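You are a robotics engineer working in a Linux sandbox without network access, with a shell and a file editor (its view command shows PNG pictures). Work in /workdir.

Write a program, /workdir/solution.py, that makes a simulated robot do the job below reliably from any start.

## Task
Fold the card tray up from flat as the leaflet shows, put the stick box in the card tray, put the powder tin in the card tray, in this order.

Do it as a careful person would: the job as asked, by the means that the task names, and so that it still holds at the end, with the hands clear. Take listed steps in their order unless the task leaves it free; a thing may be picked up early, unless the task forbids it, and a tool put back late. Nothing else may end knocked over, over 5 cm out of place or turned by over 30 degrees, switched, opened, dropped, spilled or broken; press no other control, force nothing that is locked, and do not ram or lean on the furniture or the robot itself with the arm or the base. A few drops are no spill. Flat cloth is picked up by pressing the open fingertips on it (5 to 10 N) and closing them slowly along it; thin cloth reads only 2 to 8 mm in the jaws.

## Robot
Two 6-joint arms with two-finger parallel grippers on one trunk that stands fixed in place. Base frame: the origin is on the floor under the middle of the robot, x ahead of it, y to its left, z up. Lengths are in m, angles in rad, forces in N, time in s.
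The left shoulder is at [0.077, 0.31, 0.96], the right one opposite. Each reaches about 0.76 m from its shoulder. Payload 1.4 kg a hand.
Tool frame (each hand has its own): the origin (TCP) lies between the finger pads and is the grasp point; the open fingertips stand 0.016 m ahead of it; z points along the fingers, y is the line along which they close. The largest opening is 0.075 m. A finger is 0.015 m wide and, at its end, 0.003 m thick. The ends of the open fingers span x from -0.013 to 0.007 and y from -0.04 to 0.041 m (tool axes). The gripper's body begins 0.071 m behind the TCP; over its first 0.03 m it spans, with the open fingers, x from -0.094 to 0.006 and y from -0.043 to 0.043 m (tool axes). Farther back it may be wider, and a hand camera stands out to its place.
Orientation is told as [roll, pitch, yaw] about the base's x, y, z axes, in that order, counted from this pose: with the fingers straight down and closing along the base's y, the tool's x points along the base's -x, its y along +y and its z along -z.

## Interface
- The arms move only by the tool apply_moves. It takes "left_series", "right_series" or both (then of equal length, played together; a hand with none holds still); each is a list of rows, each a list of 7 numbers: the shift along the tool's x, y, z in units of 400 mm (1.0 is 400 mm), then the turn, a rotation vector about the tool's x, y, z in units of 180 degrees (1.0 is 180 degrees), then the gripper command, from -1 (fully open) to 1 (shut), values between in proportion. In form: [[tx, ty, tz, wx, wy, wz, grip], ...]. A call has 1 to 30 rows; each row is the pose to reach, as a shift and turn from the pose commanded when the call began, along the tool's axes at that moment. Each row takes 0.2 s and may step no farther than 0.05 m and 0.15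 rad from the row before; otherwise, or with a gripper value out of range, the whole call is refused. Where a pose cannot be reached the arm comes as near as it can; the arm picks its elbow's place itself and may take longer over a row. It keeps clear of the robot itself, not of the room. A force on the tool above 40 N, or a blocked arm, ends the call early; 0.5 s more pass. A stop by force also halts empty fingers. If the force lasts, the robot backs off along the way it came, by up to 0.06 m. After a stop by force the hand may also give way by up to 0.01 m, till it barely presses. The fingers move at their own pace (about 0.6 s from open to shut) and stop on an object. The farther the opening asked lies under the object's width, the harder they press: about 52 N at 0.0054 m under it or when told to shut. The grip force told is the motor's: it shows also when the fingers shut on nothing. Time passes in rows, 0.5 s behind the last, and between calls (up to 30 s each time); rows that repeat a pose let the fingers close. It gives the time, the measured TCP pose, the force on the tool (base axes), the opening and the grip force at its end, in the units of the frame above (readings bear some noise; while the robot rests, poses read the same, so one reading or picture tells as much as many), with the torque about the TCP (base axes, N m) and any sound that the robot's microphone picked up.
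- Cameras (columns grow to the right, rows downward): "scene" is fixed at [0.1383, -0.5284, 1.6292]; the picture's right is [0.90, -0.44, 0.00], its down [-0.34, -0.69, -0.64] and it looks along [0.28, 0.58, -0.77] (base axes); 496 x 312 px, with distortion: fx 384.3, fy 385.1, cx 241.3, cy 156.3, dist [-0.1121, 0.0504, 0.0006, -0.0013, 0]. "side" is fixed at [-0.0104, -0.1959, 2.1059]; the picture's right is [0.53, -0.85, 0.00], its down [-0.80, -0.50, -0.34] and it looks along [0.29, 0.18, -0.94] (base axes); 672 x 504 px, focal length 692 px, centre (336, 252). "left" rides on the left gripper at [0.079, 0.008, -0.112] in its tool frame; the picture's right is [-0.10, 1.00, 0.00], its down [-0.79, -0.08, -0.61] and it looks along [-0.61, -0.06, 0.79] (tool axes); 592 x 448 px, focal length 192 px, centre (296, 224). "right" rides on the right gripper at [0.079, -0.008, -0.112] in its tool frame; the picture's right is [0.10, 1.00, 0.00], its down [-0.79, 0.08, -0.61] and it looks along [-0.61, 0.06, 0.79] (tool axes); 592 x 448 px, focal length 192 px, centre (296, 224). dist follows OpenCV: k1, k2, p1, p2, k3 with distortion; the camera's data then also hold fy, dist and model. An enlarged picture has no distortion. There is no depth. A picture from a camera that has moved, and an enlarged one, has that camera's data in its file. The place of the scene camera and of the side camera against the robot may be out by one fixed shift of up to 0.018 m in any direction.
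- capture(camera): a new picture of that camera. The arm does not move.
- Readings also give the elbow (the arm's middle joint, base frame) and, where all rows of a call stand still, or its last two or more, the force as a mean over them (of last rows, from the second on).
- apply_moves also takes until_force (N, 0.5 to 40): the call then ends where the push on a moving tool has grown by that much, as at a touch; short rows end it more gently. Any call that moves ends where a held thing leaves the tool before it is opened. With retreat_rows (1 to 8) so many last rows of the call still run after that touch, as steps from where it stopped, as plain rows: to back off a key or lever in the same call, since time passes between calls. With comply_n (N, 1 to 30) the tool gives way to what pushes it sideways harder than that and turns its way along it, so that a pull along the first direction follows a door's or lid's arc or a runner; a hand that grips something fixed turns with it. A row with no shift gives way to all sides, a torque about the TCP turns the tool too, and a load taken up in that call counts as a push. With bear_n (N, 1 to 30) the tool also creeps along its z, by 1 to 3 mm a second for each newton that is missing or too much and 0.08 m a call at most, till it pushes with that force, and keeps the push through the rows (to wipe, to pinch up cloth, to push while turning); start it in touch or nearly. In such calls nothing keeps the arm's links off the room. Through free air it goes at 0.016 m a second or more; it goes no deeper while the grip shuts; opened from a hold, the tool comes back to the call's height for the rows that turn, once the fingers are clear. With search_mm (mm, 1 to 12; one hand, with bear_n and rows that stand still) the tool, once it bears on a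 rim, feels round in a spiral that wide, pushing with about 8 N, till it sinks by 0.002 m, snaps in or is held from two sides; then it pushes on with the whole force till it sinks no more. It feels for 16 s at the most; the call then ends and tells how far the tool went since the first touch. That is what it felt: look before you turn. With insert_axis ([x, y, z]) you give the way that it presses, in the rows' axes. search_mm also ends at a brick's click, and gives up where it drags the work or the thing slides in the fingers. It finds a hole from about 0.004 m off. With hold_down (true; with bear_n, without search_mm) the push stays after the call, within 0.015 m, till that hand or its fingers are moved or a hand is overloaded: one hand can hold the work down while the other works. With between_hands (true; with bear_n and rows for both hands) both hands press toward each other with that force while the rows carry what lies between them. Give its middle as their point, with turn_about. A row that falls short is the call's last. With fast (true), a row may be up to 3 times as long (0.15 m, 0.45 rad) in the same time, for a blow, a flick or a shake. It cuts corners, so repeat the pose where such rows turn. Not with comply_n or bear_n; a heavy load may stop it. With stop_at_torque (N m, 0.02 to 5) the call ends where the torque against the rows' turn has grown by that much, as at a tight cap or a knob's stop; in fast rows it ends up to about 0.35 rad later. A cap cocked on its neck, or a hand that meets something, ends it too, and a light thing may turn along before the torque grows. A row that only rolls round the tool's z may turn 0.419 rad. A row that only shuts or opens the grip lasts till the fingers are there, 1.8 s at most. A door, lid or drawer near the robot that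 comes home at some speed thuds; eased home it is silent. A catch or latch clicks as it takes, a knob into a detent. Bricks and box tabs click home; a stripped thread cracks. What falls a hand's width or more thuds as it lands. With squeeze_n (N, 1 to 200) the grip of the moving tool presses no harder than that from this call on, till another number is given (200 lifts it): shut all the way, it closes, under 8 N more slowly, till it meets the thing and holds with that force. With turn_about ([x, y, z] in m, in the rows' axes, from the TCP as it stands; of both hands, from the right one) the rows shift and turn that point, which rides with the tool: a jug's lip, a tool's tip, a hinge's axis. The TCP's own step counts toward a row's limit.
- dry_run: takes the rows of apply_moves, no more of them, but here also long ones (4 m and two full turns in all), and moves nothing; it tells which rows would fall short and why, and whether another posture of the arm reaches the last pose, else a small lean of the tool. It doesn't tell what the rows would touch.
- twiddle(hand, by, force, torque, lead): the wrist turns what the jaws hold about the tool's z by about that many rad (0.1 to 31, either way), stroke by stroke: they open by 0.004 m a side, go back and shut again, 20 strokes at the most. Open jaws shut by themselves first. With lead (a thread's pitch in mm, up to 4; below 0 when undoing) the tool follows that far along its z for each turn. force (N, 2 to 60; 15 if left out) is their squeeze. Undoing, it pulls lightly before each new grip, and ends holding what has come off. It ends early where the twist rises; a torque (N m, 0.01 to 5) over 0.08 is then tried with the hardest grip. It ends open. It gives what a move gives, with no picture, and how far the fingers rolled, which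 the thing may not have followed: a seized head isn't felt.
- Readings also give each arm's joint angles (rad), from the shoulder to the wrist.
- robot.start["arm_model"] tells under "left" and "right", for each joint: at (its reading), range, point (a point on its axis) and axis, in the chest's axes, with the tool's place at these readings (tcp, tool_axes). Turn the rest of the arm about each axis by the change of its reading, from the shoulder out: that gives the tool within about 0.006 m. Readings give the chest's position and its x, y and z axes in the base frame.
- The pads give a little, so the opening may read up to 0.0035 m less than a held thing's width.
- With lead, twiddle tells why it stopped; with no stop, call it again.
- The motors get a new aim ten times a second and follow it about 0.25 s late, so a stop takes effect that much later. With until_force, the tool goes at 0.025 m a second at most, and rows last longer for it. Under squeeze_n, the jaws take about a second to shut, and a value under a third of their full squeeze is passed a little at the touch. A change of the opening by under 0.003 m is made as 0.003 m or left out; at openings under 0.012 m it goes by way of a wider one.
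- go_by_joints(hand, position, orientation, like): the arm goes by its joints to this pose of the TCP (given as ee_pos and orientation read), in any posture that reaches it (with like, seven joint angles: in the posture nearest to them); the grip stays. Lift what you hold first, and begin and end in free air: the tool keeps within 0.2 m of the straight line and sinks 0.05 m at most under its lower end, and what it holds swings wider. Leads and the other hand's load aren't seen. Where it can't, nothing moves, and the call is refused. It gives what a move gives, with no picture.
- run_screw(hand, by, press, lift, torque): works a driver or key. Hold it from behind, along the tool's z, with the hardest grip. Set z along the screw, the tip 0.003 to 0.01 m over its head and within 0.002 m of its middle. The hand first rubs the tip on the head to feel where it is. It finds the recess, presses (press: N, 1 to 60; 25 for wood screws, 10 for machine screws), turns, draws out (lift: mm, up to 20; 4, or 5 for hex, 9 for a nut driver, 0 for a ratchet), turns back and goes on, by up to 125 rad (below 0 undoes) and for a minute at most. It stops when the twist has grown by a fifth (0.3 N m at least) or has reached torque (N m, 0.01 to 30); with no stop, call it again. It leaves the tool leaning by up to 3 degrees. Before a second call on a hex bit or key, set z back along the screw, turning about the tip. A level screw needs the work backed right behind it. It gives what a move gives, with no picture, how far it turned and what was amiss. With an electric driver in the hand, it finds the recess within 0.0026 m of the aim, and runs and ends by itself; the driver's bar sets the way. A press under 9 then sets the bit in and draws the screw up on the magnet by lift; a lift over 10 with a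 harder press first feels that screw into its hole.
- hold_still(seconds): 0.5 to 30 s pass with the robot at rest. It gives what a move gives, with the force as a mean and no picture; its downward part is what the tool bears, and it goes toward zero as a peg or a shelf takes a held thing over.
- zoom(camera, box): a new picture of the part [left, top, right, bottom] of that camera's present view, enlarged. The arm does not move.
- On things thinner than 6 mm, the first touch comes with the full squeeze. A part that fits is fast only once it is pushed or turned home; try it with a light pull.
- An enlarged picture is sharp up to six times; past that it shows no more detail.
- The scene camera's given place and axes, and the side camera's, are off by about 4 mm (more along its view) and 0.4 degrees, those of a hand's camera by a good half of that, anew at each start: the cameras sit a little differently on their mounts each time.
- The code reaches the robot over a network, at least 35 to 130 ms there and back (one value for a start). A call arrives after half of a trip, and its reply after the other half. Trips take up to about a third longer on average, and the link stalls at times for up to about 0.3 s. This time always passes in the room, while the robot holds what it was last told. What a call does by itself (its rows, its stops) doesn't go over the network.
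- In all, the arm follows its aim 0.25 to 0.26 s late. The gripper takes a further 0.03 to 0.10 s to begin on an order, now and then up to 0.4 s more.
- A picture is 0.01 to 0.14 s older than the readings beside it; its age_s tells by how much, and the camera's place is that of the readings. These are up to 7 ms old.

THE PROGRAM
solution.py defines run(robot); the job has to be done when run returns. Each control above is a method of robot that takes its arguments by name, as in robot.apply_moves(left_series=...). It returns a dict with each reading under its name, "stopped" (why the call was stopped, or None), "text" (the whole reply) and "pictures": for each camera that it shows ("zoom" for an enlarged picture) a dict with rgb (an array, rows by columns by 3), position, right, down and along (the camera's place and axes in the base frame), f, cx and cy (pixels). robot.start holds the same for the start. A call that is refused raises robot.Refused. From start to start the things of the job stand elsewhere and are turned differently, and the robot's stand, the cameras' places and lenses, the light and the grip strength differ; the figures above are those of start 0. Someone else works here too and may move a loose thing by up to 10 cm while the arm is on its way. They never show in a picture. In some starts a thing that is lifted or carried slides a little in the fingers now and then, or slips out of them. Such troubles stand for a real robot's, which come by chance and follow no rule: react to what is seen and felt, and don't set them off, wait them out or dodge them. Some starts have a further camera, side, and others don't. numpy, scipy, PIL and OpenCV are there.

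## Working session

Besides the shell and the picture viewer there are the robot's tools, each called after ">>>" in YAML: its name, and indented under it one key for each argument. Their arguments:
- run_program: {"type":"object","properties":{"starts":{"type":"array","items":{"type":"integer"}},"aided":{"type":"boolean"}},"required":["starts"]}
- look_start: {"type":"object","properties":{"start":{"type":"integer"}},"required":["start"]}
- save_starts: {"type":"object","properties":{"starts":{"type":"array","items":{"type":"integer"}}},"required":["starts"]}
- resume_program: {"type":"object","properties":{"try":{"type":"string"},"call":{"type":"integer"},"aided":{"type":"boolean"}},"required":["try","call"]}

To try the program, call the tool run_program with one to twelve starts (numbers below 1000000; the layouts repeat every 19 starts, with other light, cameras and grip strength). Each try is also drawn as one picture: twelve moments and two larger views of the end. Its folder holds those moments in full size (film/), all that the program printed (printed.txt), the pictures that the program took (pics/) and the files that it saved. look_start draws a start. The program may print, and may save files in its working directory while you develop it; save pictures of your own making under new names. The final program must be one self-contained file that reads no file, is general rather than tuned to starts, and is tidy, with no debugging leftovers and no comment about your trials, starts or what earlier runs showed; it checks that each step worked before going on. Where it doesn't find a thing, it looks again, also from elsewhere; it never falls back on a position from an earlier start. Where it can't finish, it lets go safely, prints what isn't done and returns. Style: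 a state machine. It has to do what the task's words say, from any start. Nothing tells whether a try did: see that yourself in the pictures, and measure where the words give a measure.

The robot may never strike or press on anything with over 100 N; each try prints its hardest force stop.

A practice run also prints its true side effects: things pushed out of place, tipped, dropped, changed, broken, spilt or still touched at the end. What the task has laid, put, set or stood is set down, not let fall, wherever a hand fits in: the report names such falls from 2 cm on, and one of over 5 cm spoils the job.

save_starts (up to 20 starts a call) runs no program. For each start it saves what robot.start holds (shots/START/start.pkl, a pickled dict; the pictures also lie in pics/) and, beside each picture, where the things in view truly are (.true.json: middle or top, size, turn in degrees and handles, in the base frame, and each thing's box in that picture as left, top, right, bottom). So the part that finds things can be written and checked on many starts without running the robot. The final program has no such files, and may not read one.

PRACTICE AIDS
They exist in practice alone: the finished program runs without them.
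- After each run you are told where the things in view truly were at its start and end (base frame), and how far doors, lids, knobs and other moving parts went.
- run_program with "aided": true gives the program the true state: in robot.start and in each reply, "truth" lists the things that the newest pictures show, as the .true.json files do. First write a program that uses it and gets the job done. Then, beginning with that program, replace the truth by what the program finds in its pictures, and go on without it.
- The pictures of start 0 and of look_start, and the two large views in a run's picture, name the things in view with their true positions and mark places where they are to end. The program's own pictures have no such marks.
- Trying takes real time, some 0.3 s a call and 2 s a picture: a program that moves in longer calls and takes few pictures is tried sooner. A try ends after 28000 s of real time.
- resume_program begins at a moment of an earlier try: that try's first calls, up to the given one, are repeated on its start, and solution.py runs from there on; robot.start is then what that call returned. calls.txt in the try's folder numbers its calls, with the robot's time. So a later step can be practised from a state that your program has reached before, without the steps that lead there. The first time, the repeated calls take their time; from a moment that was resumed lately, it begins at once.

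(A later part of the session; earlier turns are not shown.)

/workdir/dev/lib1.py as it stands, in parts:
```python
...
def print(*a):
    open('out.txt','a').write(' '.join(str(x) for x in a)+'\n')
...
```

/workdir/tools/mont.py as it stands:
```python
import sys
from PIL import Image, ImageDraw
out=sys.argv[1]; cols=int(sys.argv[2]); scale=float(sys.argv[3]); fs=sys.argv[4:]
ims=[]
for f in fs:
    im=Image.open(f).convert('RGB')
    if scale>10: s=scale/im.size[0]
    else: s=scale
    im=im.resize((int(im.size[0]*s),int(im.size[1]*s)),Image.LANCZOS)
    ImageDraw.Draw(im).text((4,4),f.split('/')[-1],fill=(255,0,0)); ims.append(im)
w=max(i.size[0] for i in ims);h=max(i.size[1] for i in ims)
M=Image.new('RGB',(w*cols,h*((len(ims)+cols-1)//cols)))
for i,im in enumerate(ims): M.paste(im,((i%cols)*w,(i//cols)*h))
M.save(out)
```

View /tmp/m.png

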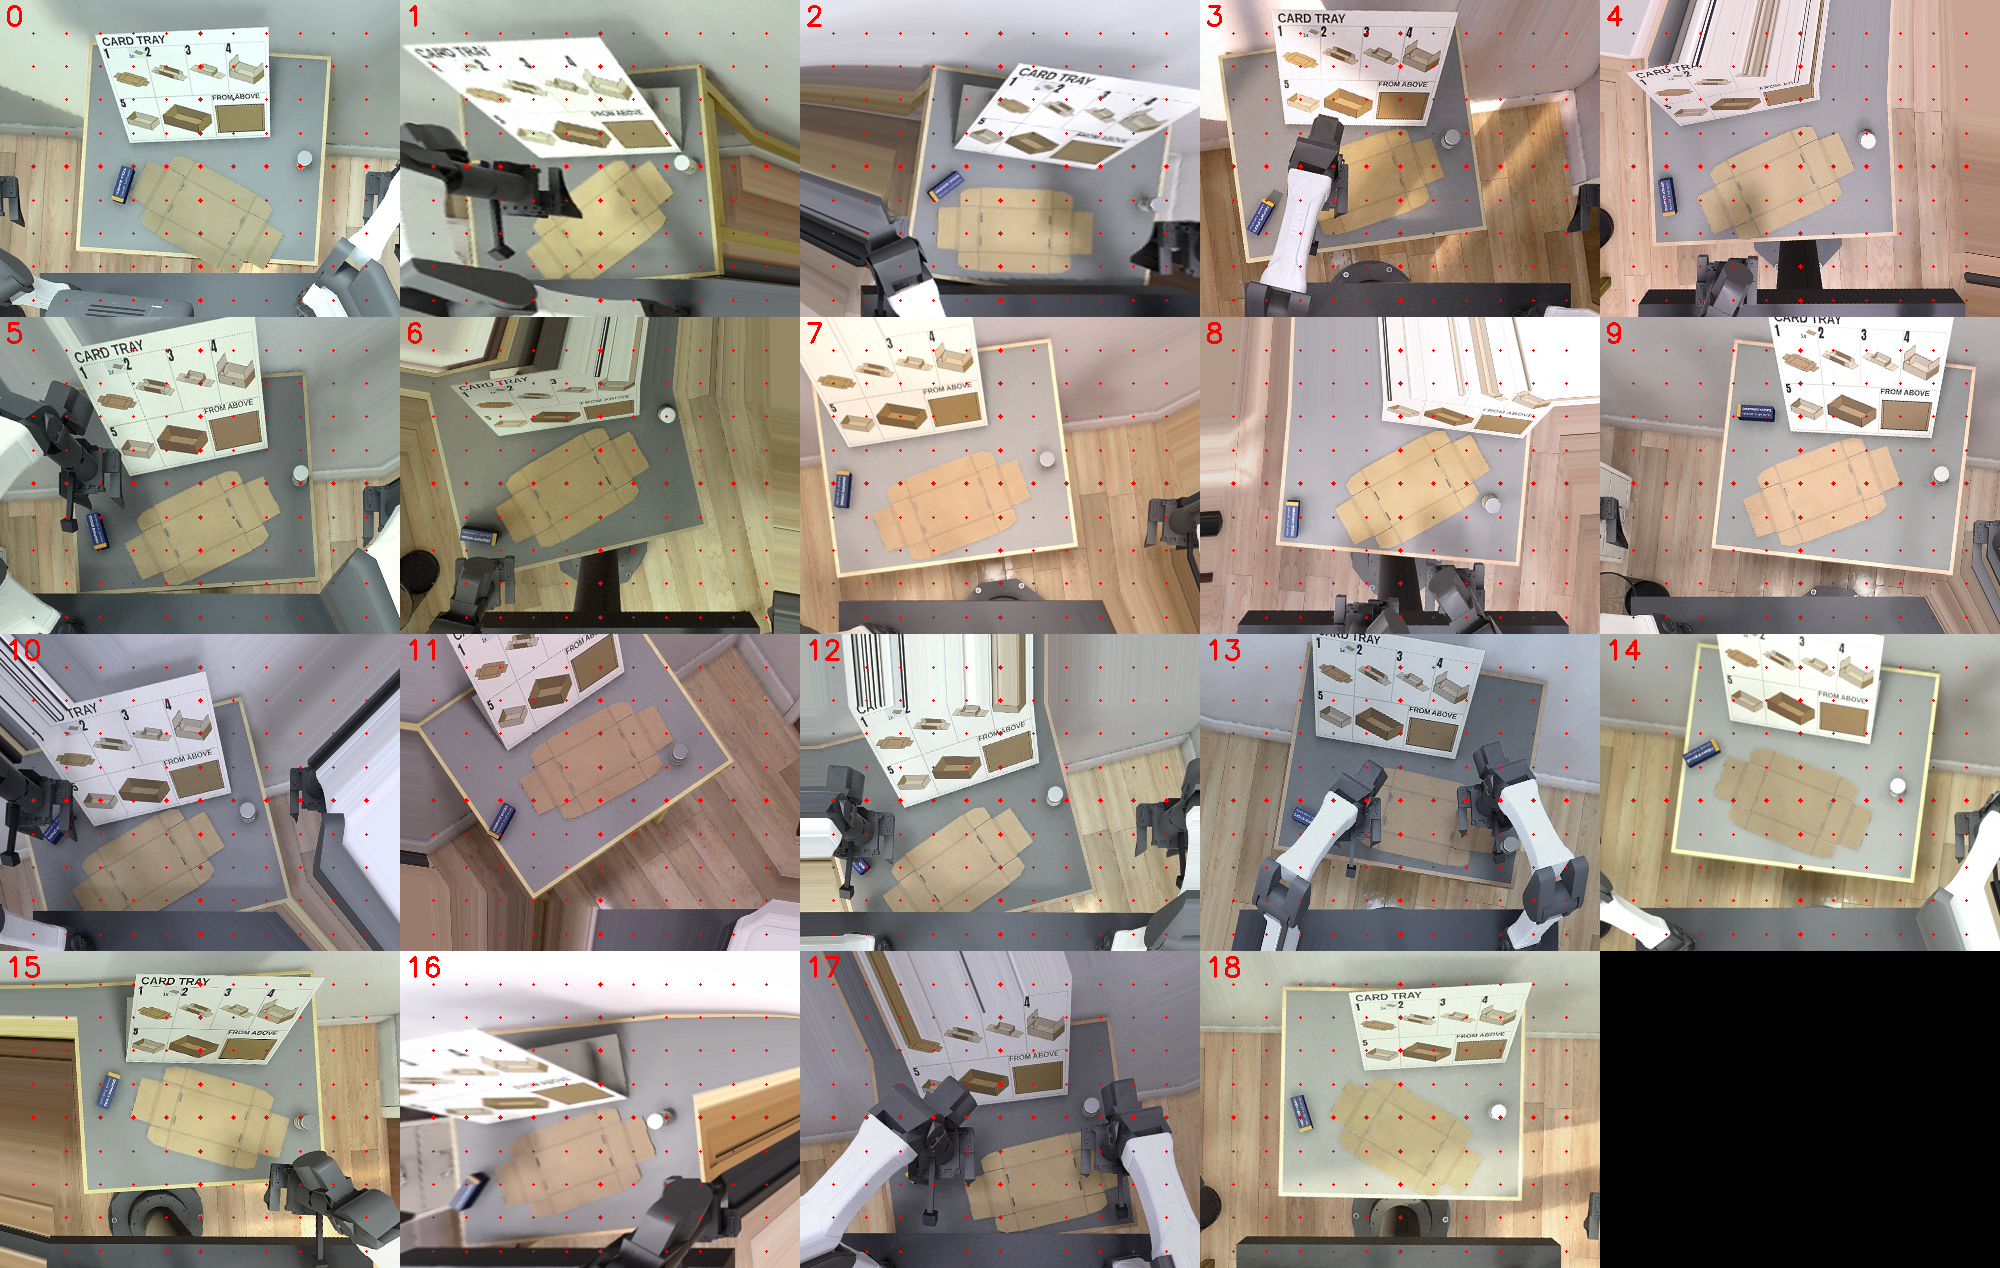

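```bash
cd /workdir && ls && ls dev tools runs && cat dev/lib0.py
```

```text
__pycache__
dev
pics
runs
shots
solution.py
start0
tools
dev:
e1.py
e2.py
e3.py
lib0.py
lib1.py
vis0.py

runs:
002_start1
003_start4
004_start16
005_start16
006_start16
007_start16
008_start16
009_start16
010_start16
011_start16
012_start1

tools:
last.sh
mk.sh
mont.py
import math, pickle, os, time
import numpy as np
import cv2
from scipy.spatial.transform import Rotation as Rot

DOWN = np.diag([-1.0, 1.0, -1.0])
def rz(a): return Rot.from_rotvec([0,0,a]).as_matrix()
def rv(v): return Rot.from_rotvec(v).as_matrix()
def logr(R): return Rot.from_matrix(R).as_rotvec()
def from_rpy(o): return Rot.from_euler('xyz', o).as_matrix() @ DOWN
def to_rpy(R): return Rot.from_matrix(R @ DOWN).as_euler('xyz')
rad=math.radians
np.set_printoptions(precision=4,suppress=True,linewidth=160)
A=np.array
class Rig:
    def __init__(s, robot, state=None):
        s.r=robot; s.last=robot.start; s.log=[]; s.n=0
        s.cmd={}
        for h in ('left','right'):
            s.cmd[h]=(A(s.last[h+'_ee_pos']),from_rpy(s.last[h+'_orientation']),-1.0) if state is None else None
        if state is not None:
            L=pickle.load(open(f'/workdir/runs/{state[0]}/log.pkl','rb'))
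            e=[e for e in L if e['n']<=state[1]][-1]
            s.cmd=dict(e['cmd']); s.n=state[1]
    def call(s,name,tag='',**kw):
        s.n+=1
        r=getattr(s.r,name)(**kw)
        if 'left_ee_pos' in r: s.last=r
        s.log.append(dict(n=s.n,name=name,tag=tag,r=r,cmd=dict(s.cmd)))
        return r
    def save(s): pickle.dump(s.log,open('log.pkl','wb'))
    def pose(s,h): return A(s.last[h+'_ee_pos']),from_rpy(s.last[h+'_orientation'])
    def path(s,h,way,step,turn=0.13):
        p,R,g=s.cmd[h]; out=[]
        for w in way:
            p1=p if w[0] is None else A(w[0],float); R1=R if w[1] is None else w[1]; g1=g if w[2] is None else w[2]
            d=logr(R.T@R1); n=max(1,int(math.ceil(max(np.linalg.norm(p1-p)/step,np.linalg.norm(d)/turn))))
            for i in range(1,n+1): out.append((p+(p1-p)*i/n,R@rv(d*i/n),g1))
            p,R,g=p1,R1,g1
        return out
    def move(s,left=None,right=None,step=0.04,tag='',**kw):
        P={h:s.path(h,w,step) for h,w in (('left',left),('right',right)) if w}
        n=max(len(v) for v in P.values())
        for v in P.values(): v+= [v[-1]]*(n-len(v))
        for k in range(0,n,30):
            a={}
            for h,v in P.items():
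                p,R,g=s.cmd[h]
                a[h+'_series']=[[*map(float,R.T@(q-p)/0.4),*map(float,logr(R.T@Q)/math.pi),float(gg)] for q,Q,gg in v[k:k+30]]
                s.cmd[h]=v[k:k+30][-1]
            r=s.call('apply_moves',tag,**a,**kw)
            if r['stopped']:
                print('STOP',s.n,r['stopped'])
                for h in P: s.cmd[h]=(*s.pose(h),s.cmd[h][2])
                s.log[-1]['cmd']=dict(s.cmd)
                break
        return r
    def show(s,h,tag=''):
        p,R=s.pose(h); c=s.cmd[h]
        print(s.n,tag,h[0],'p',p,'err mm',np.round((p-c[0])*1000,1),'deg',np.round(np.degrees(logr(R@c[1].T)),1),'F',s.last[h+'_force'],'w',s.last[h+'_grip_width'])
    def cap(s,cam,tag=''): return s.call('capture',tag,camera=cam)
    def zoom(s,cam,box,tag=''): return s.call('zoom',tag,camera=cam,box=[int(b) for b in box])
def truth(r): return {t['name']:t for t in r.get('truth',[])}
def angles(r):
    T=truth(r); o=[]
    for n in sorted(T):
        if 'now' in T[n]: o.append(''.join(w[0] for w in n.split()[2:])+'=%.0f'%T[n]['now'])
    t=T.get('card tray')
    return ' '.join(o)+(' | %s yaw %s tilt %s'%(t['centre'],t['yaw'],t['tilt']) if t else '')
```

```bash
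cd /workdir && cat dev/vis0.py dev/lib1.py && cat tools/mk.sh tools/last.sh
```

```text
TH=0.003
def _sym(pts): return [(a,b) for a,b in pts]+[(a,-b) for a,b in pts[::-1]]
def panels(ang):
    """ang: dict of hinge angles -> list of (name, corners Nx3 (mid-plane), normal)"""
    Z=A([0,0,1.0]); out=[]
    def add(n,o,a,b,pts): 
        pts=A(pts)/1000; out.append((n,o+pts[:,:1]*a+pts[:,1:]*b,np.cross(a,b)))
    U=A([1.0,0,0]);V=A([0,1.0,0]); O=Z*TH/2
    add('floor',O,U,V,_sym([(-108.3,66.4),(108.3,66.4)]))
    for sv in (1,-1):
        t=ang.get(('wall',sv),0); d=sv*V*math.cos(t)+Z*math.sin(t); n=-sv*V*math.sin(t)+Z*math.cos(t); o=O+sv*V*.0664
        add(('wall',sv),o,d,U,_sym([(0,106.2),(58.7,106.2)]))
        for su in (1,-1):
            e=ang.get(('ear',su,sv),0); a=su*U*math.cos(e)+n*math.sin(e)
            add(('ear',su,sv),o+su*U*.1048,a,d,[(0,3.9),(0,56.9),(38.8,54.2),(63.4,41.1),(63.4,7.6),(59.7,3.9)])
    for su in (1,-1):
        o=O+su*U*.1083; t=0
        for n,l,w0,w1 in (('outer',58.05,68,68),('top',6.7,64.3,64),('inner',57.25,64,61.3)):
            t+=ang.get((n,su),0); d=su*U*math.cos(t)+Z*math.sin(t)
            add((n,su),o,d,V,_sym([(0,w0),(l,w1)])); o=o+d*l/1000
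    return out
def proj(pic,Pc):
    z=np.maximum(Pc[...,2],1e-3); x=Pc[...,0]/z; y=Pc[...,1]/z
    if pic.get('dist') is not None:
        k1,k2,p1,p2,k3=pic['dist']; r=np.minimum(x*x+y*y,2.0); k=1+r*(k1+r*(k2+r*k3))
        x,y=x*k+2*p1*x*y+p2*(r+2*x*x),y*k+p1*(r+2*y*y)+2*p2*x*y
    return np.stack([x*pic['f']+pic['cx']-.5,y*pic.get('fy',pic['f'])+pic['cy']-.5],-1)
def campose(pic):
    R=np.stack([pic['right'],pic['down'],pic['along']],1); u,_,v=np.linalg.svd(R); return A(pic['position']),u@v
def samp(im,xy): return cv2.remap(im,xy[...,0].astype('f'),xy[...,1].astype('f'),cv2.INTER_LINEAR,borderMode=cv2.BORDER_REPLICATE)
def outline(pic,R,t,ang,sp=0.005):
    """silhouette samples: (panel idx, corner weights..)"""
    eye=-R.T@t; P=[];D=[];C=[];polys=[]
    for i,(n,c,nr) in enumerate(panels(ang)):
        c=c+nr*np.sign(nr@(eye-c[0]))*TH/2; polys.append((c,nr))
        for a,b in zip(c,np.roll(c,-1,0)):
            l=np.linalg.norm(b-a); k=int(l/sp)
            for j in range(k): P.append(a+(b-a)*(j+.5)/k); D.append((b-a)/l); C.append(c.mean(0))
    P=A(P);D=A(D);C=A(C)
    N=np.cross(D,P-eye); N/=np.linalg.norm(N,axis=1)[:,None]; N*=np.sign(((P-C)*N).sum(1))[:,None]
    Q=P+N*0.0035; hit=np.zeros(len(P),bool)
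    for c,nr in polys:
        s=np.cross(c-eye,np.roll(c,-1,0)-eye); s*=np.sign(s@(c.mean(0)-eye))[:,None]
        hit|=((Q-eye)@s.T>0).all(1)
    return P[~hit],N[~hit]
def cardness(pic):
    im=pic['rgb'].astype('f'); return im
def fit(pic,R,t,ang={},ranges=(30,20,12,6,3,3),draw=None):
    im=cv2.GaussianBlur(pic['rgb'].astype('f'),(0,0),0.7); H,W=im.shape[:2]
    for rg in ranges:
        P,N=outline(pic,R,t,ang); Pc=P@R.T+t; x=proj(pic,Pc)
        ok=(Pc[:,2]>0.03)&(x[:,0]>3)&(x[:,0]<W-4)&(x[:,1]>3)&(x[:,1]<H-4); P,N,Pc,x=P[ok],N[ok],Pc[ok],x[ok]
        Nc=N@R.T; n=Nc[:,:2]/np.linalg.norm(Nc[:,:2],axis=1)[:,None]
        s=np.arange(-rg-3,rg+3.01,.5); prof=samp(im,x[:,None]+s[None,:,None]*n[:,None])
        ch=np.log((prof[...,0]+12)/(prof[...,2]+12)); br=prof.mean(-1)
        step=ch[:,:-12]-ch[:,12:]; good=(np.minimum(br[:,:-12],br[:,12:])>0.5*np.median(br[:,:6]))&(step>0.12)
        k=np.median((prof[:,-1,0]+1)/(prof[:,-1,2]+1)); f=prof[...,0]-k*prof[...,2]
        gr=(f[:,4:-8]-f[:,8:-4])*good; j=gr.argmax(1); I=np.arange(len(j)); ok=(gr[I,j]>5)&(j>0)&(j<gr.shape[1]-1); j=np.clip(j,1,gr.shape[1]-2)
        a,b,c=gr[I,j-1],gr[I,j],gr[I,j+1]; d=s[6:-6][j]+.5*np.clip((a-c)/(2*(a-2*b+c)-1e-6),-.5,.5)
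        tgt=(x+d[:,None]*n)[ok];P=P[ok];n=n[ok]
        for it in range(8):
            Pc=P@R.T+t; x0=proj(pic,Pc); r=((tgt-x0)*n).sum(1)
            J=np.stack([((proj(pic,Pc+1e-5*e)-x0)*n).sum(1)/1e-5 for e in np.eye(3)],1); J=np.hstack([np.cross(Pc,J),J])
            sg=max(0.4,1.5*np.median(abs(r))); w=1/(1+(r/sg)**2)**2
            dx=np.linalg.solve(J.T@(J*w[:,None])+np.eye(6)*100,J.T@(w*r)); dR=rv(dx[:3]); R=dR@R; t=dR@t+dx[3:]
    if draw:
        o=cv2.resize(pic['rgb'][...,::-1],None,fx=2,fy=2)
        for p in proj(pic,outline(pic,R,t,ang)[0]@R.T+t): cv2.circle(o,tuple(int(v) for v in np.clip(p*2+1,-9999,9999)),1,(255,0,0),-1)
        for p,ww in zip(tgt,w): cv2.circle(o,tuple(int(v) for v in p*2+1),1,(0,255,0) if ww>.2 else (0,0,255),-1)
        cv2.imwrite(draw,o)
    return R,t,int((abs(r)<1).sum()),float(np.median(abs(r)))
def tray_truth(T):
    c=A(T['card tray']['centre'],float); c[2]=np.mean(T['card tray']['foot_top_z'])*.667+c[2]*.333-0.0015
    a=rad(T['card tray']['yaw'])
    if 'card tray right outer wall' in T and 'card tray left outer wall' in T:
        d=A(T['card tray right outer wall']['pivot'])-A(T['card tray left outer wall']['pivot']); a=math.atan2(d[1],d[0])
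    if math.sin(a)>0: a+=math.pi
    return c,rz(a)
def ori(web,lu=0,lv=0):
    """tool orientation in tray frame; web: direction of the web (deg from +u); lu, lv: body leans toward +u / +v (deg)"""
    return rv([-rad(lv),rad(lu),0])@rz(rad(web))@DOWN
class Exp(Rig):
    def __init__(s,robot,state=None):
        super().__init__(robot,state); s.T={}; s.upd(robot.start); s.frame()
        s.err={h:(np.zeros(3),np.eye(3)) for h in s.cmd}
        if state:
            s.err=pickle.load(open(f'/workdir/runs/{state[0]}/err.pkl','rb'))
    def save(s): super().save(); pickle.dump(s.err,open('err.pkl','wb'))
    def upd(s,r): s.T.update(truth(r))
    def frame(s): s.c,s.Rt=tray_truth(s.T)
    def call(s,*a,**k):
        r=super().call(*a,**k); s.upd(r)
        for key in r:
            if 'sound' in key or 'heard' in key: print('SOUND',s.n,r[key])
        return r
    def ang(s):
        a={}; fl=-1 if s.T['card tray']['yaw']>0 else 1
        for n,t in s.T.items():
            if 'now' not in t: continue
            w=n.split()[2:]; su=fl*(1 if 'right' in w else -1); sv=fl*(1 if 'back' in w else -1)
            k=('ear',su,sv) if 'ear' in w else ('outer',su) if 'outer' in w else ('inner',su) if 'inner' in w else ('top',su) if 'top' in w else ('wall',sv)
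            a[k]=rad(t['now'])
        return a
    def W(s,h,p,R,g=None,pt=(0,0,16)):
        dp,E=s.err[h]; Rb=E.T@s.Rt@R
        tip=s.c+s.Rt@(A(p)/1000-R@(A(pt)/1000-[0,0,.016]))-dp
        return (tip-Rb@[0,0,.016],Rb,g)
    def look(s,h,tag='',cal=True,pt=(0,0,16)):
        pic=s.cap(h,tag)['pictures'][h]; p,Rh=s.pose(h); pc,Rc=campose(pic); c,Rt=tray_truth(s.T)
        tip=p+Rh@[0,0,.016]; dp,E=s.err[h]; Rc1=E@Rc; pc1=tip+dp+E@(pc-tip)
        try: R,t,n,res=fit(pic,Rc1.T@Rt,Rc1.T@(c-pc1),s.ang(),ranges=(30,20,12,6,3,3) if not dp.any() else (12,6,3,3),draw=f'fit{s.n:03d}.png')
        except Exception as e: print('fit failed',e); return
        Rc2=Rt@R.T; pc2=c-Rc2@t; E=Rc2@Rc.T; tip2=pc2+E@(tip-pc)
        print(s.n,'look',tag,h[0],n,'%.2f'%res,'pt',np.round(Rt.T@(tip2+E@Rh@(A(pt)/1000-[0,0,.016])-c)*1000,1),'err',np.round((tip2-tip)*1000,1),np.round(np.degrees(logr(E)),1))
        if cal: s.err[h]=(tip2-tip,E)
    def st(s,h,tag='',pt=(0,0,16)):
        p,R=s.pose(h); dp,E=s.err[h]; q=A(pt)/1000-[0,0,.016]
        f=lambda p,R: np.round(s.Rt.T@(p+R@[0,0,.016]+dp+E@R@q-s.c)*1000,1)
        print(s.n,tag,h[0],'cmd',f(*s.cmd[h][:2]),'is',f(p,R),'F',np.round(s.Rt.T@A(s.last[h+'_force']),1),'w %.1f %.0fN'%(1000*s.last[h+'_grip_width'],s.last[h+'_grip_force']),s.angs())
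    def angs(s):
        a=s.ang(); d=lambda *k:'%.0f'%math.degrees(a[k]) if k in a else '?'
        c,Rt=tray_truth(s.T)
        return '| W %s %s'%(d('wall',-1),d('wall',1))+''.join(' %s e %s %s o %s %s %s'%('LR'[su>0],d('ear',su,-1),d('ear',su,1),d('outer',su),d('top',su),d('inner',su)) for su in (-1,1))+' | %s %.1f t%s'%(np.round(s.Rt.T@(c-s.c)*1000).astype(int),math.degrees(logr(s.Rt.T@Rt)[2]),s.T['card tray']['tilt'])
    def zoomat(s,cam,p,half=70):
        pic=s.pics[cam]; pc,Rc=campose(pic); x=proj(pic,Rc.T@(s.c+s.Rt@A(p)/1000-pc)); H,W=pic['rgb'].shape[:2]
        x=np.clip(x,[half,half*.75],[W-half,H-half*.75])
        s.zoom(cam,[x[0]-half,x[1]-half*.75,x[0]+half,x[1]+half*.75])
def print(*a):
    open('out.txt','a').write(' '.join(str(x) for x in a)+'\n')
def run(robot):
    g=Exp(robot,STATE)
    g.pics=pickle.load(open(f'/workdir/shots/{START}/start.pkl','rb'))['pictures']
    try: exp(g)
    finally: g.save()
def G(w): return 1-2*w/75
def lean(g,h):
    p,R=g.pose(h); z=-(g.Rt.T@g.err[h][1]@R)[:,2]; return np.round(np.degrees(np.arctan2(z[:2],z[2])),1)
L,R='left','right'
#!/bin/bash
cd /workdir; cat dev/lib0.py dev/vis0.py dev/lib1.py dev/$1.py > solution.py; python3 -m py_compile solution.py
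#!/bin/bash
cd /workdir; d=$(ls -d runs/* | tail -1); echo $d; sed 's/-0 /0 /g; s/ L e 0 0 o 0 0 0//; s/ R e 0 0 o 0 0 0//; s/  */ /g' $d/out.txt
python3 tools/mont.py /tmp/m.png 4 490 $(ls $d/pics/*zoom.png 2>/dev/null | tail -${1:-8}) $(ls $d/fit*.png 2>/dev/null | tail -${2:-4})
```

View /workdir/start0/pics/000_scene.png

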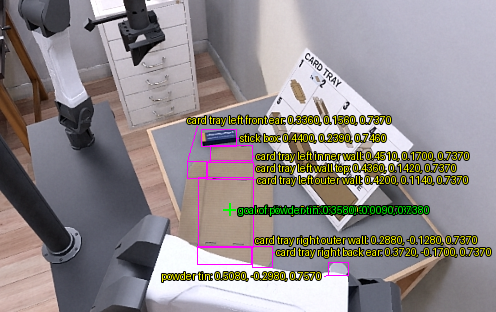

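View /workdir/start0/pics/000_side.png

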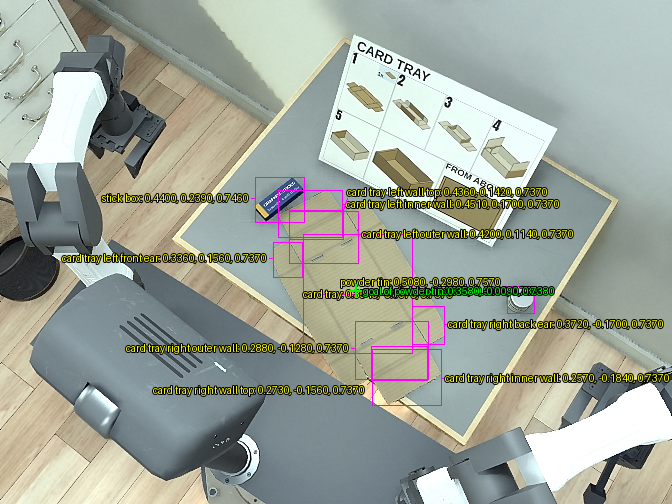

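```bash
cd /workdir && cat dev/e3.py && cat shots/0/pics/000_side.true.json | head -c 5000; ls pics shots/0/pics
```

```text
STATE=None; START=1
def exp(g):
    u=-40
    g.move(left=[g.W(L,(-130,60,150),ori(0),-1)],right=[((.3,-.4,.98),DOWN,-1)])
    g.move(left=[g.W(L,(u,88,25),ori(0),-1)],step=.02); g.look(L)
    for sq,steps in ((12,(2,5,8,10,12,14,16,20,25,30)),(12,(2,5,8,10,12,14,16,20,25,30)),(12,(2,30)),(20,(2,8,14,20,30))):
        print('---',sq)
        pt=(0,-37.5,16); g.frame()
        g.move(left=[g.W(L,(u,51,15),ori(0,0,0),-1,pt)])
        g.move(left=[g.W(L,(u,51,-8),ori(0,0,0),-1,pt),g.W(L,(u,51,-22),ori(0,0,2.4),-1,pt)],step=.002); g.st(L,lean(g,L),pt)
        g.move(left=[(None,None,G(55))],squeeze_n=4); g.st(L,lean(g,L),pt)
        for a in steps:
            w=g.last['left_grip_width']*1000; pt=(0,-w/2,16)
            r=g.move(left=[g.W(L,(u,53,-22),ori(0,0,-a),G(55),pt)],squeeze_n=sq); g.st(L,(lean(g,L),np.round(g.Rt[:,0]@r['left_moment'],2),g.T['card tray back wall']['now']),pt)
            if g.last['left_grip_width']<.058: break
        g.zoomat('side',(u,110,15),40)
        g.move(left=[(None,None,-1)]); g.st(L)
        if g.ang()[('wall',1)]>.1: break
{"time_s": 0.0, "things": [{"name": "card tray", "centre": [0.354, -0.007, 0.737], "size": [0.216, 0.133, 0.003], "yaw": -119.0, "tilt": 0, "foot_top_z": [0.735, 0.738], "box": [303, 234, 412, 353]}, {"name": "stick box", "centre": [0.44, 0.239, 0.746], "size": [0.105, 0.036, 0.022], "yaw": -17.0, "tilt": 0, "foot_top_z": [0.735, 0.757], "box": [255, 177, 304, 222]}, {"name": "card tray inside", "top": [0.358, -0.009, 0.738], "size": [0.172, 0.106], "yaw": -119.0}, {"name": "powder tin", "centre": [0.508, -0.298, 0.757], "size": [0.044, 0.044, 0.044], "yaw": -16.0, "tilt": 0, "foot_top_z": [0.735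, 0.779], "box": [507, 286, 534, 313]}, {"name": "card tray right inner wall", "centre": [0.257, -0.184, 0.737], "handles": [[0.247, -0.202, 0.737]], "moves": "turns", "axis": [-0.88, 0.48, 0.0], "pivot": [0.271, -0.159, 0.737], "now": 0.0, "shut_open": [90.0, 0.0], "box": [372, 349, 441, 405]}, {"name": "card tray left front ear", "centre": [0.336, 0.156, 0.737], "handles": [[0.352, 0.176, 0.737]], "moves": "turns", "axis": [0.88, -0.48, 0.0], "pivot": [0.32, 0.131, 0.737], "now": 0.0, "shut_open": [90.0, 0.0], "box": [273, 242, 302, 277]}, {"name": "card tray right wall top", "centre": [0.273, -0.156, 0.737], "moves": "turns", "axis": [-0.88, 0.48, 0.0], "pivot": [0.274, -0.153, 0.737], "now": 0.0, "shut_open": [90.0, 0.0], "box": [371, 346, 427, 380]}, {"name": "card tray right back ear", "centre": [0.372, -0.17, 0.737], "handles": [[0.357, -0.19, 0.737]], "moves": "turns", "axis": [-0.88, 0.48, 0.0], "pivot": [0.388, -0.145, 0.737], "now": 0.0, "shut_open": [90.0, 0.0], "box": [412, 306, 444, 344]}, {"name": "card tray left inner wall", "centre": [0.451, 0.17, 0.737], "handles": [[0.461, 0.188, 0.737]], "moves": "turns", "axis": [0.88, -0.48, 0.0], "pivot": [0.437, 0.145, 0.737], "now": 0.0, "shut_open": [90.0, 0.0], "box": [278, 190, 342, 237]}, {"name": "card tray left wall top", "centre": [0.436, 0.142, 0.737], "moves": "turns", "axis": [0.88, -0.48, 0.0], "pivot": [0.434, 0.139, 0.737], "now": 0.0, "shut_open": [90.0, 0.0], "box": [289, 210, 343, 239]}, {"name": "card tray right outer wall", "centre": [0.288, -0.128, 0.737], "moves": "turns", "axis": [-0.88, 0.48, 0.0], "pivot": [0.302, -0.102, 0.737], "now": 0.0, "shut_open": [90.0, 0.0], "box": [355, 321, 428, 379]}, {"name": "card tray left outer wall", "centre": [0.42, 0.114, 0.737], "moves": "turns", "axis":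 [0.88, -0.48, 0.0], "pivot": [0.406, 0.088, 0.737], "now": 0.0, "shut_open": [90.0, 0.0], "box": [289, 211, 358, 263]}]}pics:

shots/0/pics:
000_left.json
000_left.png
000_left.true.json
000_right.json
000_right.png
000_right.true.json
000_scene.json
000_scene.png
000_scene.true.json
000_side.json
000_side.png
000_side.true.json
```

```bash
cd /workdir && ls runs/002_start1/pics runs/003_start4/pics | head -60; cat dev/e1.py | head -40; cat runs/012_start1/calls.txt | head -20
```

```text
runs/002_start1/pics:
000_left.json
000_left.png
000_right.json
000_right.png
000_scene.json
000_scene.png
000_side.json
000_side.png
001_zoom.json
001_zoom.png
002_zoom.json
002_zoom.png
003_zoom.json
003_zoom.png
004_zoom.json
004_zoom.png
005_zoom.json
005_zoom.png

runs/003_start4/pics:
000_left.json
000_left.png
000_right.json
000_right.png
000_scene.json
000_scene.png
000_side.json
000_side.png
001_zoom.json
001_zoom.png
002_zoom.json
002_zoom.png
003_zoom.json
003_zoom.png
005_left.json
005_left.png
007_left.json
007_left.png
010_left.json
010_left.png
012_left.json
012_left.png
014_left.json
014_left.png
017_left.json
017_left.png
019_left.json
019_left.png
022_left.json
022_left.png
026_right.json
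026_right.png
028_right.json
028_right.png
030_right.json
030_right.png
033_right.json
033_right.png
035_right.json
def run(robot):
    print(os.getcwd(), os.path.exists('/workdir/dev'))
    g=Rig(robot)
    g.zoom('side',[185,190,485,430])
    g.zoom('side',[190,290,350,425])
    g.zoom('side',[320,195,480,330])
    first=True
    for h,sg in (('left',1),('right',-1)):
        home=g.cmd[h]
        for (x,y,z,yaw,pitch) in [(0.36,0.2,0.98,0,0),(0.36,0.2,0.95,-60,0),(0.36,0.2,0.85,-66,0),(0.42,0.1,0.85,0,0),(0.42,0.1,0.80,-45,0),(0.32,0.1,0.80,-90,0),(0.36,0.2,0.80,-66,-25),(0.45,0.05,0.82,-20,-25)]:
            if h=='right': y=-y+0.05; x+=0.03
            R=rz(rad(yaw*sg))@rv([0,rad(pitch),0])@DOWN
            r=g.move(**{h:[((x,y,z),R,1 if z<0.9 else -1)]})
            if first: print(r['text'],list(r.keys()),list(r['pictures'])); first=False
            g.show(h)
            r=g.cap(h)
            g.show(h)
        g.move(**{h:[((x,y,0.98),None,None),home]})
    print(r['text'][:300],list(r.keys()))
    g.save()
1 2.4 s apply_moves
2 4.6 s apply_moves
3 4.7 s capture
4 5.6 s apply_moves
5 10.2 s apply_moves
6 15.8 s apply_moves
7 17.1 s apply_moves
8 17.2 s zoom
9 18.2 s apply_moves
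10 19.0 s apply_moves
11 23.6 s apply_moves
12 29.2 s apply_moves
13 30.5 s apply_moves
14 30.6 s zoom
15 31.6 s apply_moves
16 32.5 s apply_moves
17 37.1 s apply_moves
18 39.3 s apply_moves
19 40.2 s apply_moves
20 40.3 s zoom
```

```bash
cd /workdir && python3 tools/mont.py /tmp/m.png 3 660 runs/002_start1/pics/00[1-5]_zoom.png runs/003_start4/pics/001_zoom.png
```

```text
(no output)
```

View /tmp/m.png

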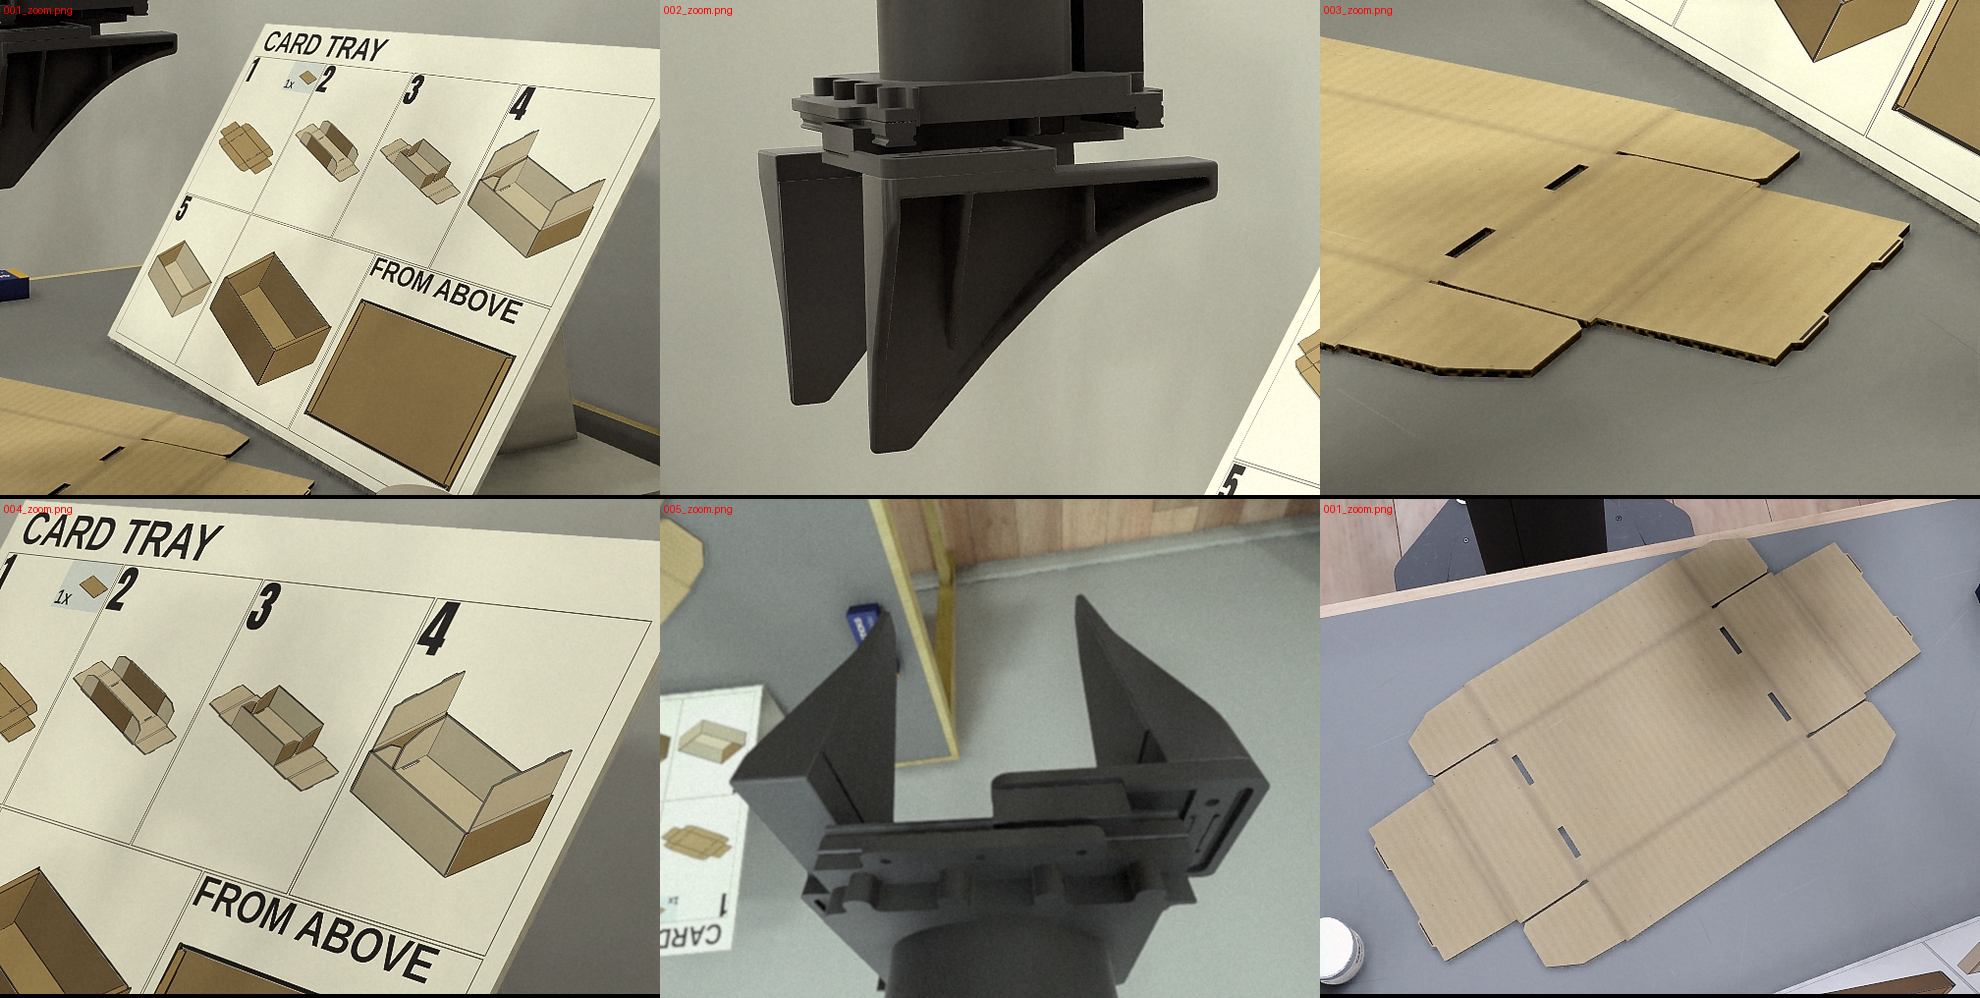

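```bash
cd /workdir && python3 - <<'E'
import json,glob
for s in range(19):
    T={}
    for f in glob.glob(f'shots/{s}/pics/*.true.json'):
        for t in json.load(open(f))['things']: T[t['name']]=t
    print(s,*[(n.split()[-1],T[n]['centre'][:2],T[n]['yaw']) for n in ('card tray','stick box','powder tin') if n in T], [n for n in T if not n.startswith('card tray') and n not in('stick box','powder tin')])
E
python3 tools/mont.py /tmp/m.png 3 660 shots/4/pics/000_side.png shots/4/pics/000_scene.png shots/16/pics/000_side.png shots/16/pics/000_scene.png shots/1/pics/000_side.png shots/1/pics/000_scene.png
```

```text
0 ('tray', [0.354, -0.007], -119.0) ('box', [0.44, 0.239], -17.0) ('tin', [0.508, -0.298], -16.0) []
1 ('tray', [0.328, 0.004], -53.0) ('box', [0.454, 0.35], -176.0) ('tin', [0.493, -0.265], -172.0) ['leaflet']
2 ('tray', [0.306, -0.031], 88.0) ('box', [0.438, 0.179], -53.0) ('tin', [0.386, -0.413], 52.0) ['leaflet']
3 ('tray', [0.46, 0.101], 109.0) ('box', [0.355, 0.411], 151.0) ('tin', [0.58, -0.146], 63.0) ['leaflet']
4 ('tray', [0.451, 0.072], -66.0) ('box', [0.415, 0.39], 8.0) ('tin', [0.582, -0.193], 118.0) []
5 ('tray', [0.373, -0.013], -64.0) ('box', [0.359, 0.296], 16.0) ('tin', [0.518, -0.302], -42.0) ['leaflet']
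6 ('tray', [0.492, 0.069], -60.0) ('box', [0.353, 0.342], 81.0) ('tin', [0.71, -0.207], -148.0) []
7 ('tray', [0.443, 0.148], -69.0) ('box', [0.489, 0.469], 175.0) ('tin', [0.569, -0.133], -174.0) []
8 ('tray', [0.491, -0.033], 119.0) ('box', [0.406, 0.322], 176.0) ('tin', [0.455, -0.26], -155.0) []
9 ('tray', [0.477, -0.064], -70.0) ('box', [0.708, 0.13], -93.0) ('tin', [0.517, -0.414], -40.0) []
10 ('tray', [0.303, 0.166], -59.0) ('box', [0.424, 0.426], 142.0) ('tin', [0.46, -0.131], 161.0) ['leaflet']
11 ('tray', [0.622, 0.02], -61.0) ('box', [0.436, 0.301], -29.0) ('tin', [0.626, -0.22], 163.0) []
12 ('tray', [0.294, 0.113], -55.0) ('box', [0.324, 0.418], -138.0) ('tin', [0.503, -0.17], -44.0) []
13 ('tray', [0.448, -0.073], 77.0) ('box', [0.435, 0.258], 64.0) ('tin', [0.358, -0.329], 178.0) []
14 ('tray', [0.484, 0.021], -111.0) ('box', [0.627, 0.289], 117.0) ('tin', [0.521, -0.287], 59.0) []
15 ('tray', [0.5, -0.036], 75.0) ('box', [0.578, 0.269], 160.0) ('tin', [0.489, -0.307], 102.0) []
16 ('tray', [0.376, 0.059], -70.0) ('box', [0.294, 0.352], 146.0) ('tin', [0.504, -0.207], -92.0) ['leaflet']
17 ('tray', [0.314, -0.12], 104.0) ('box', [0.356, 0.235], -49.0) ('tin', [0.527, -0.254], 135.0) []
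18 ('tray', [0.442, -0.017], -120.0) ('box', [0.51, 0.29], 17.0) ('tin', [0.518, -0.286], 52.0) []
```

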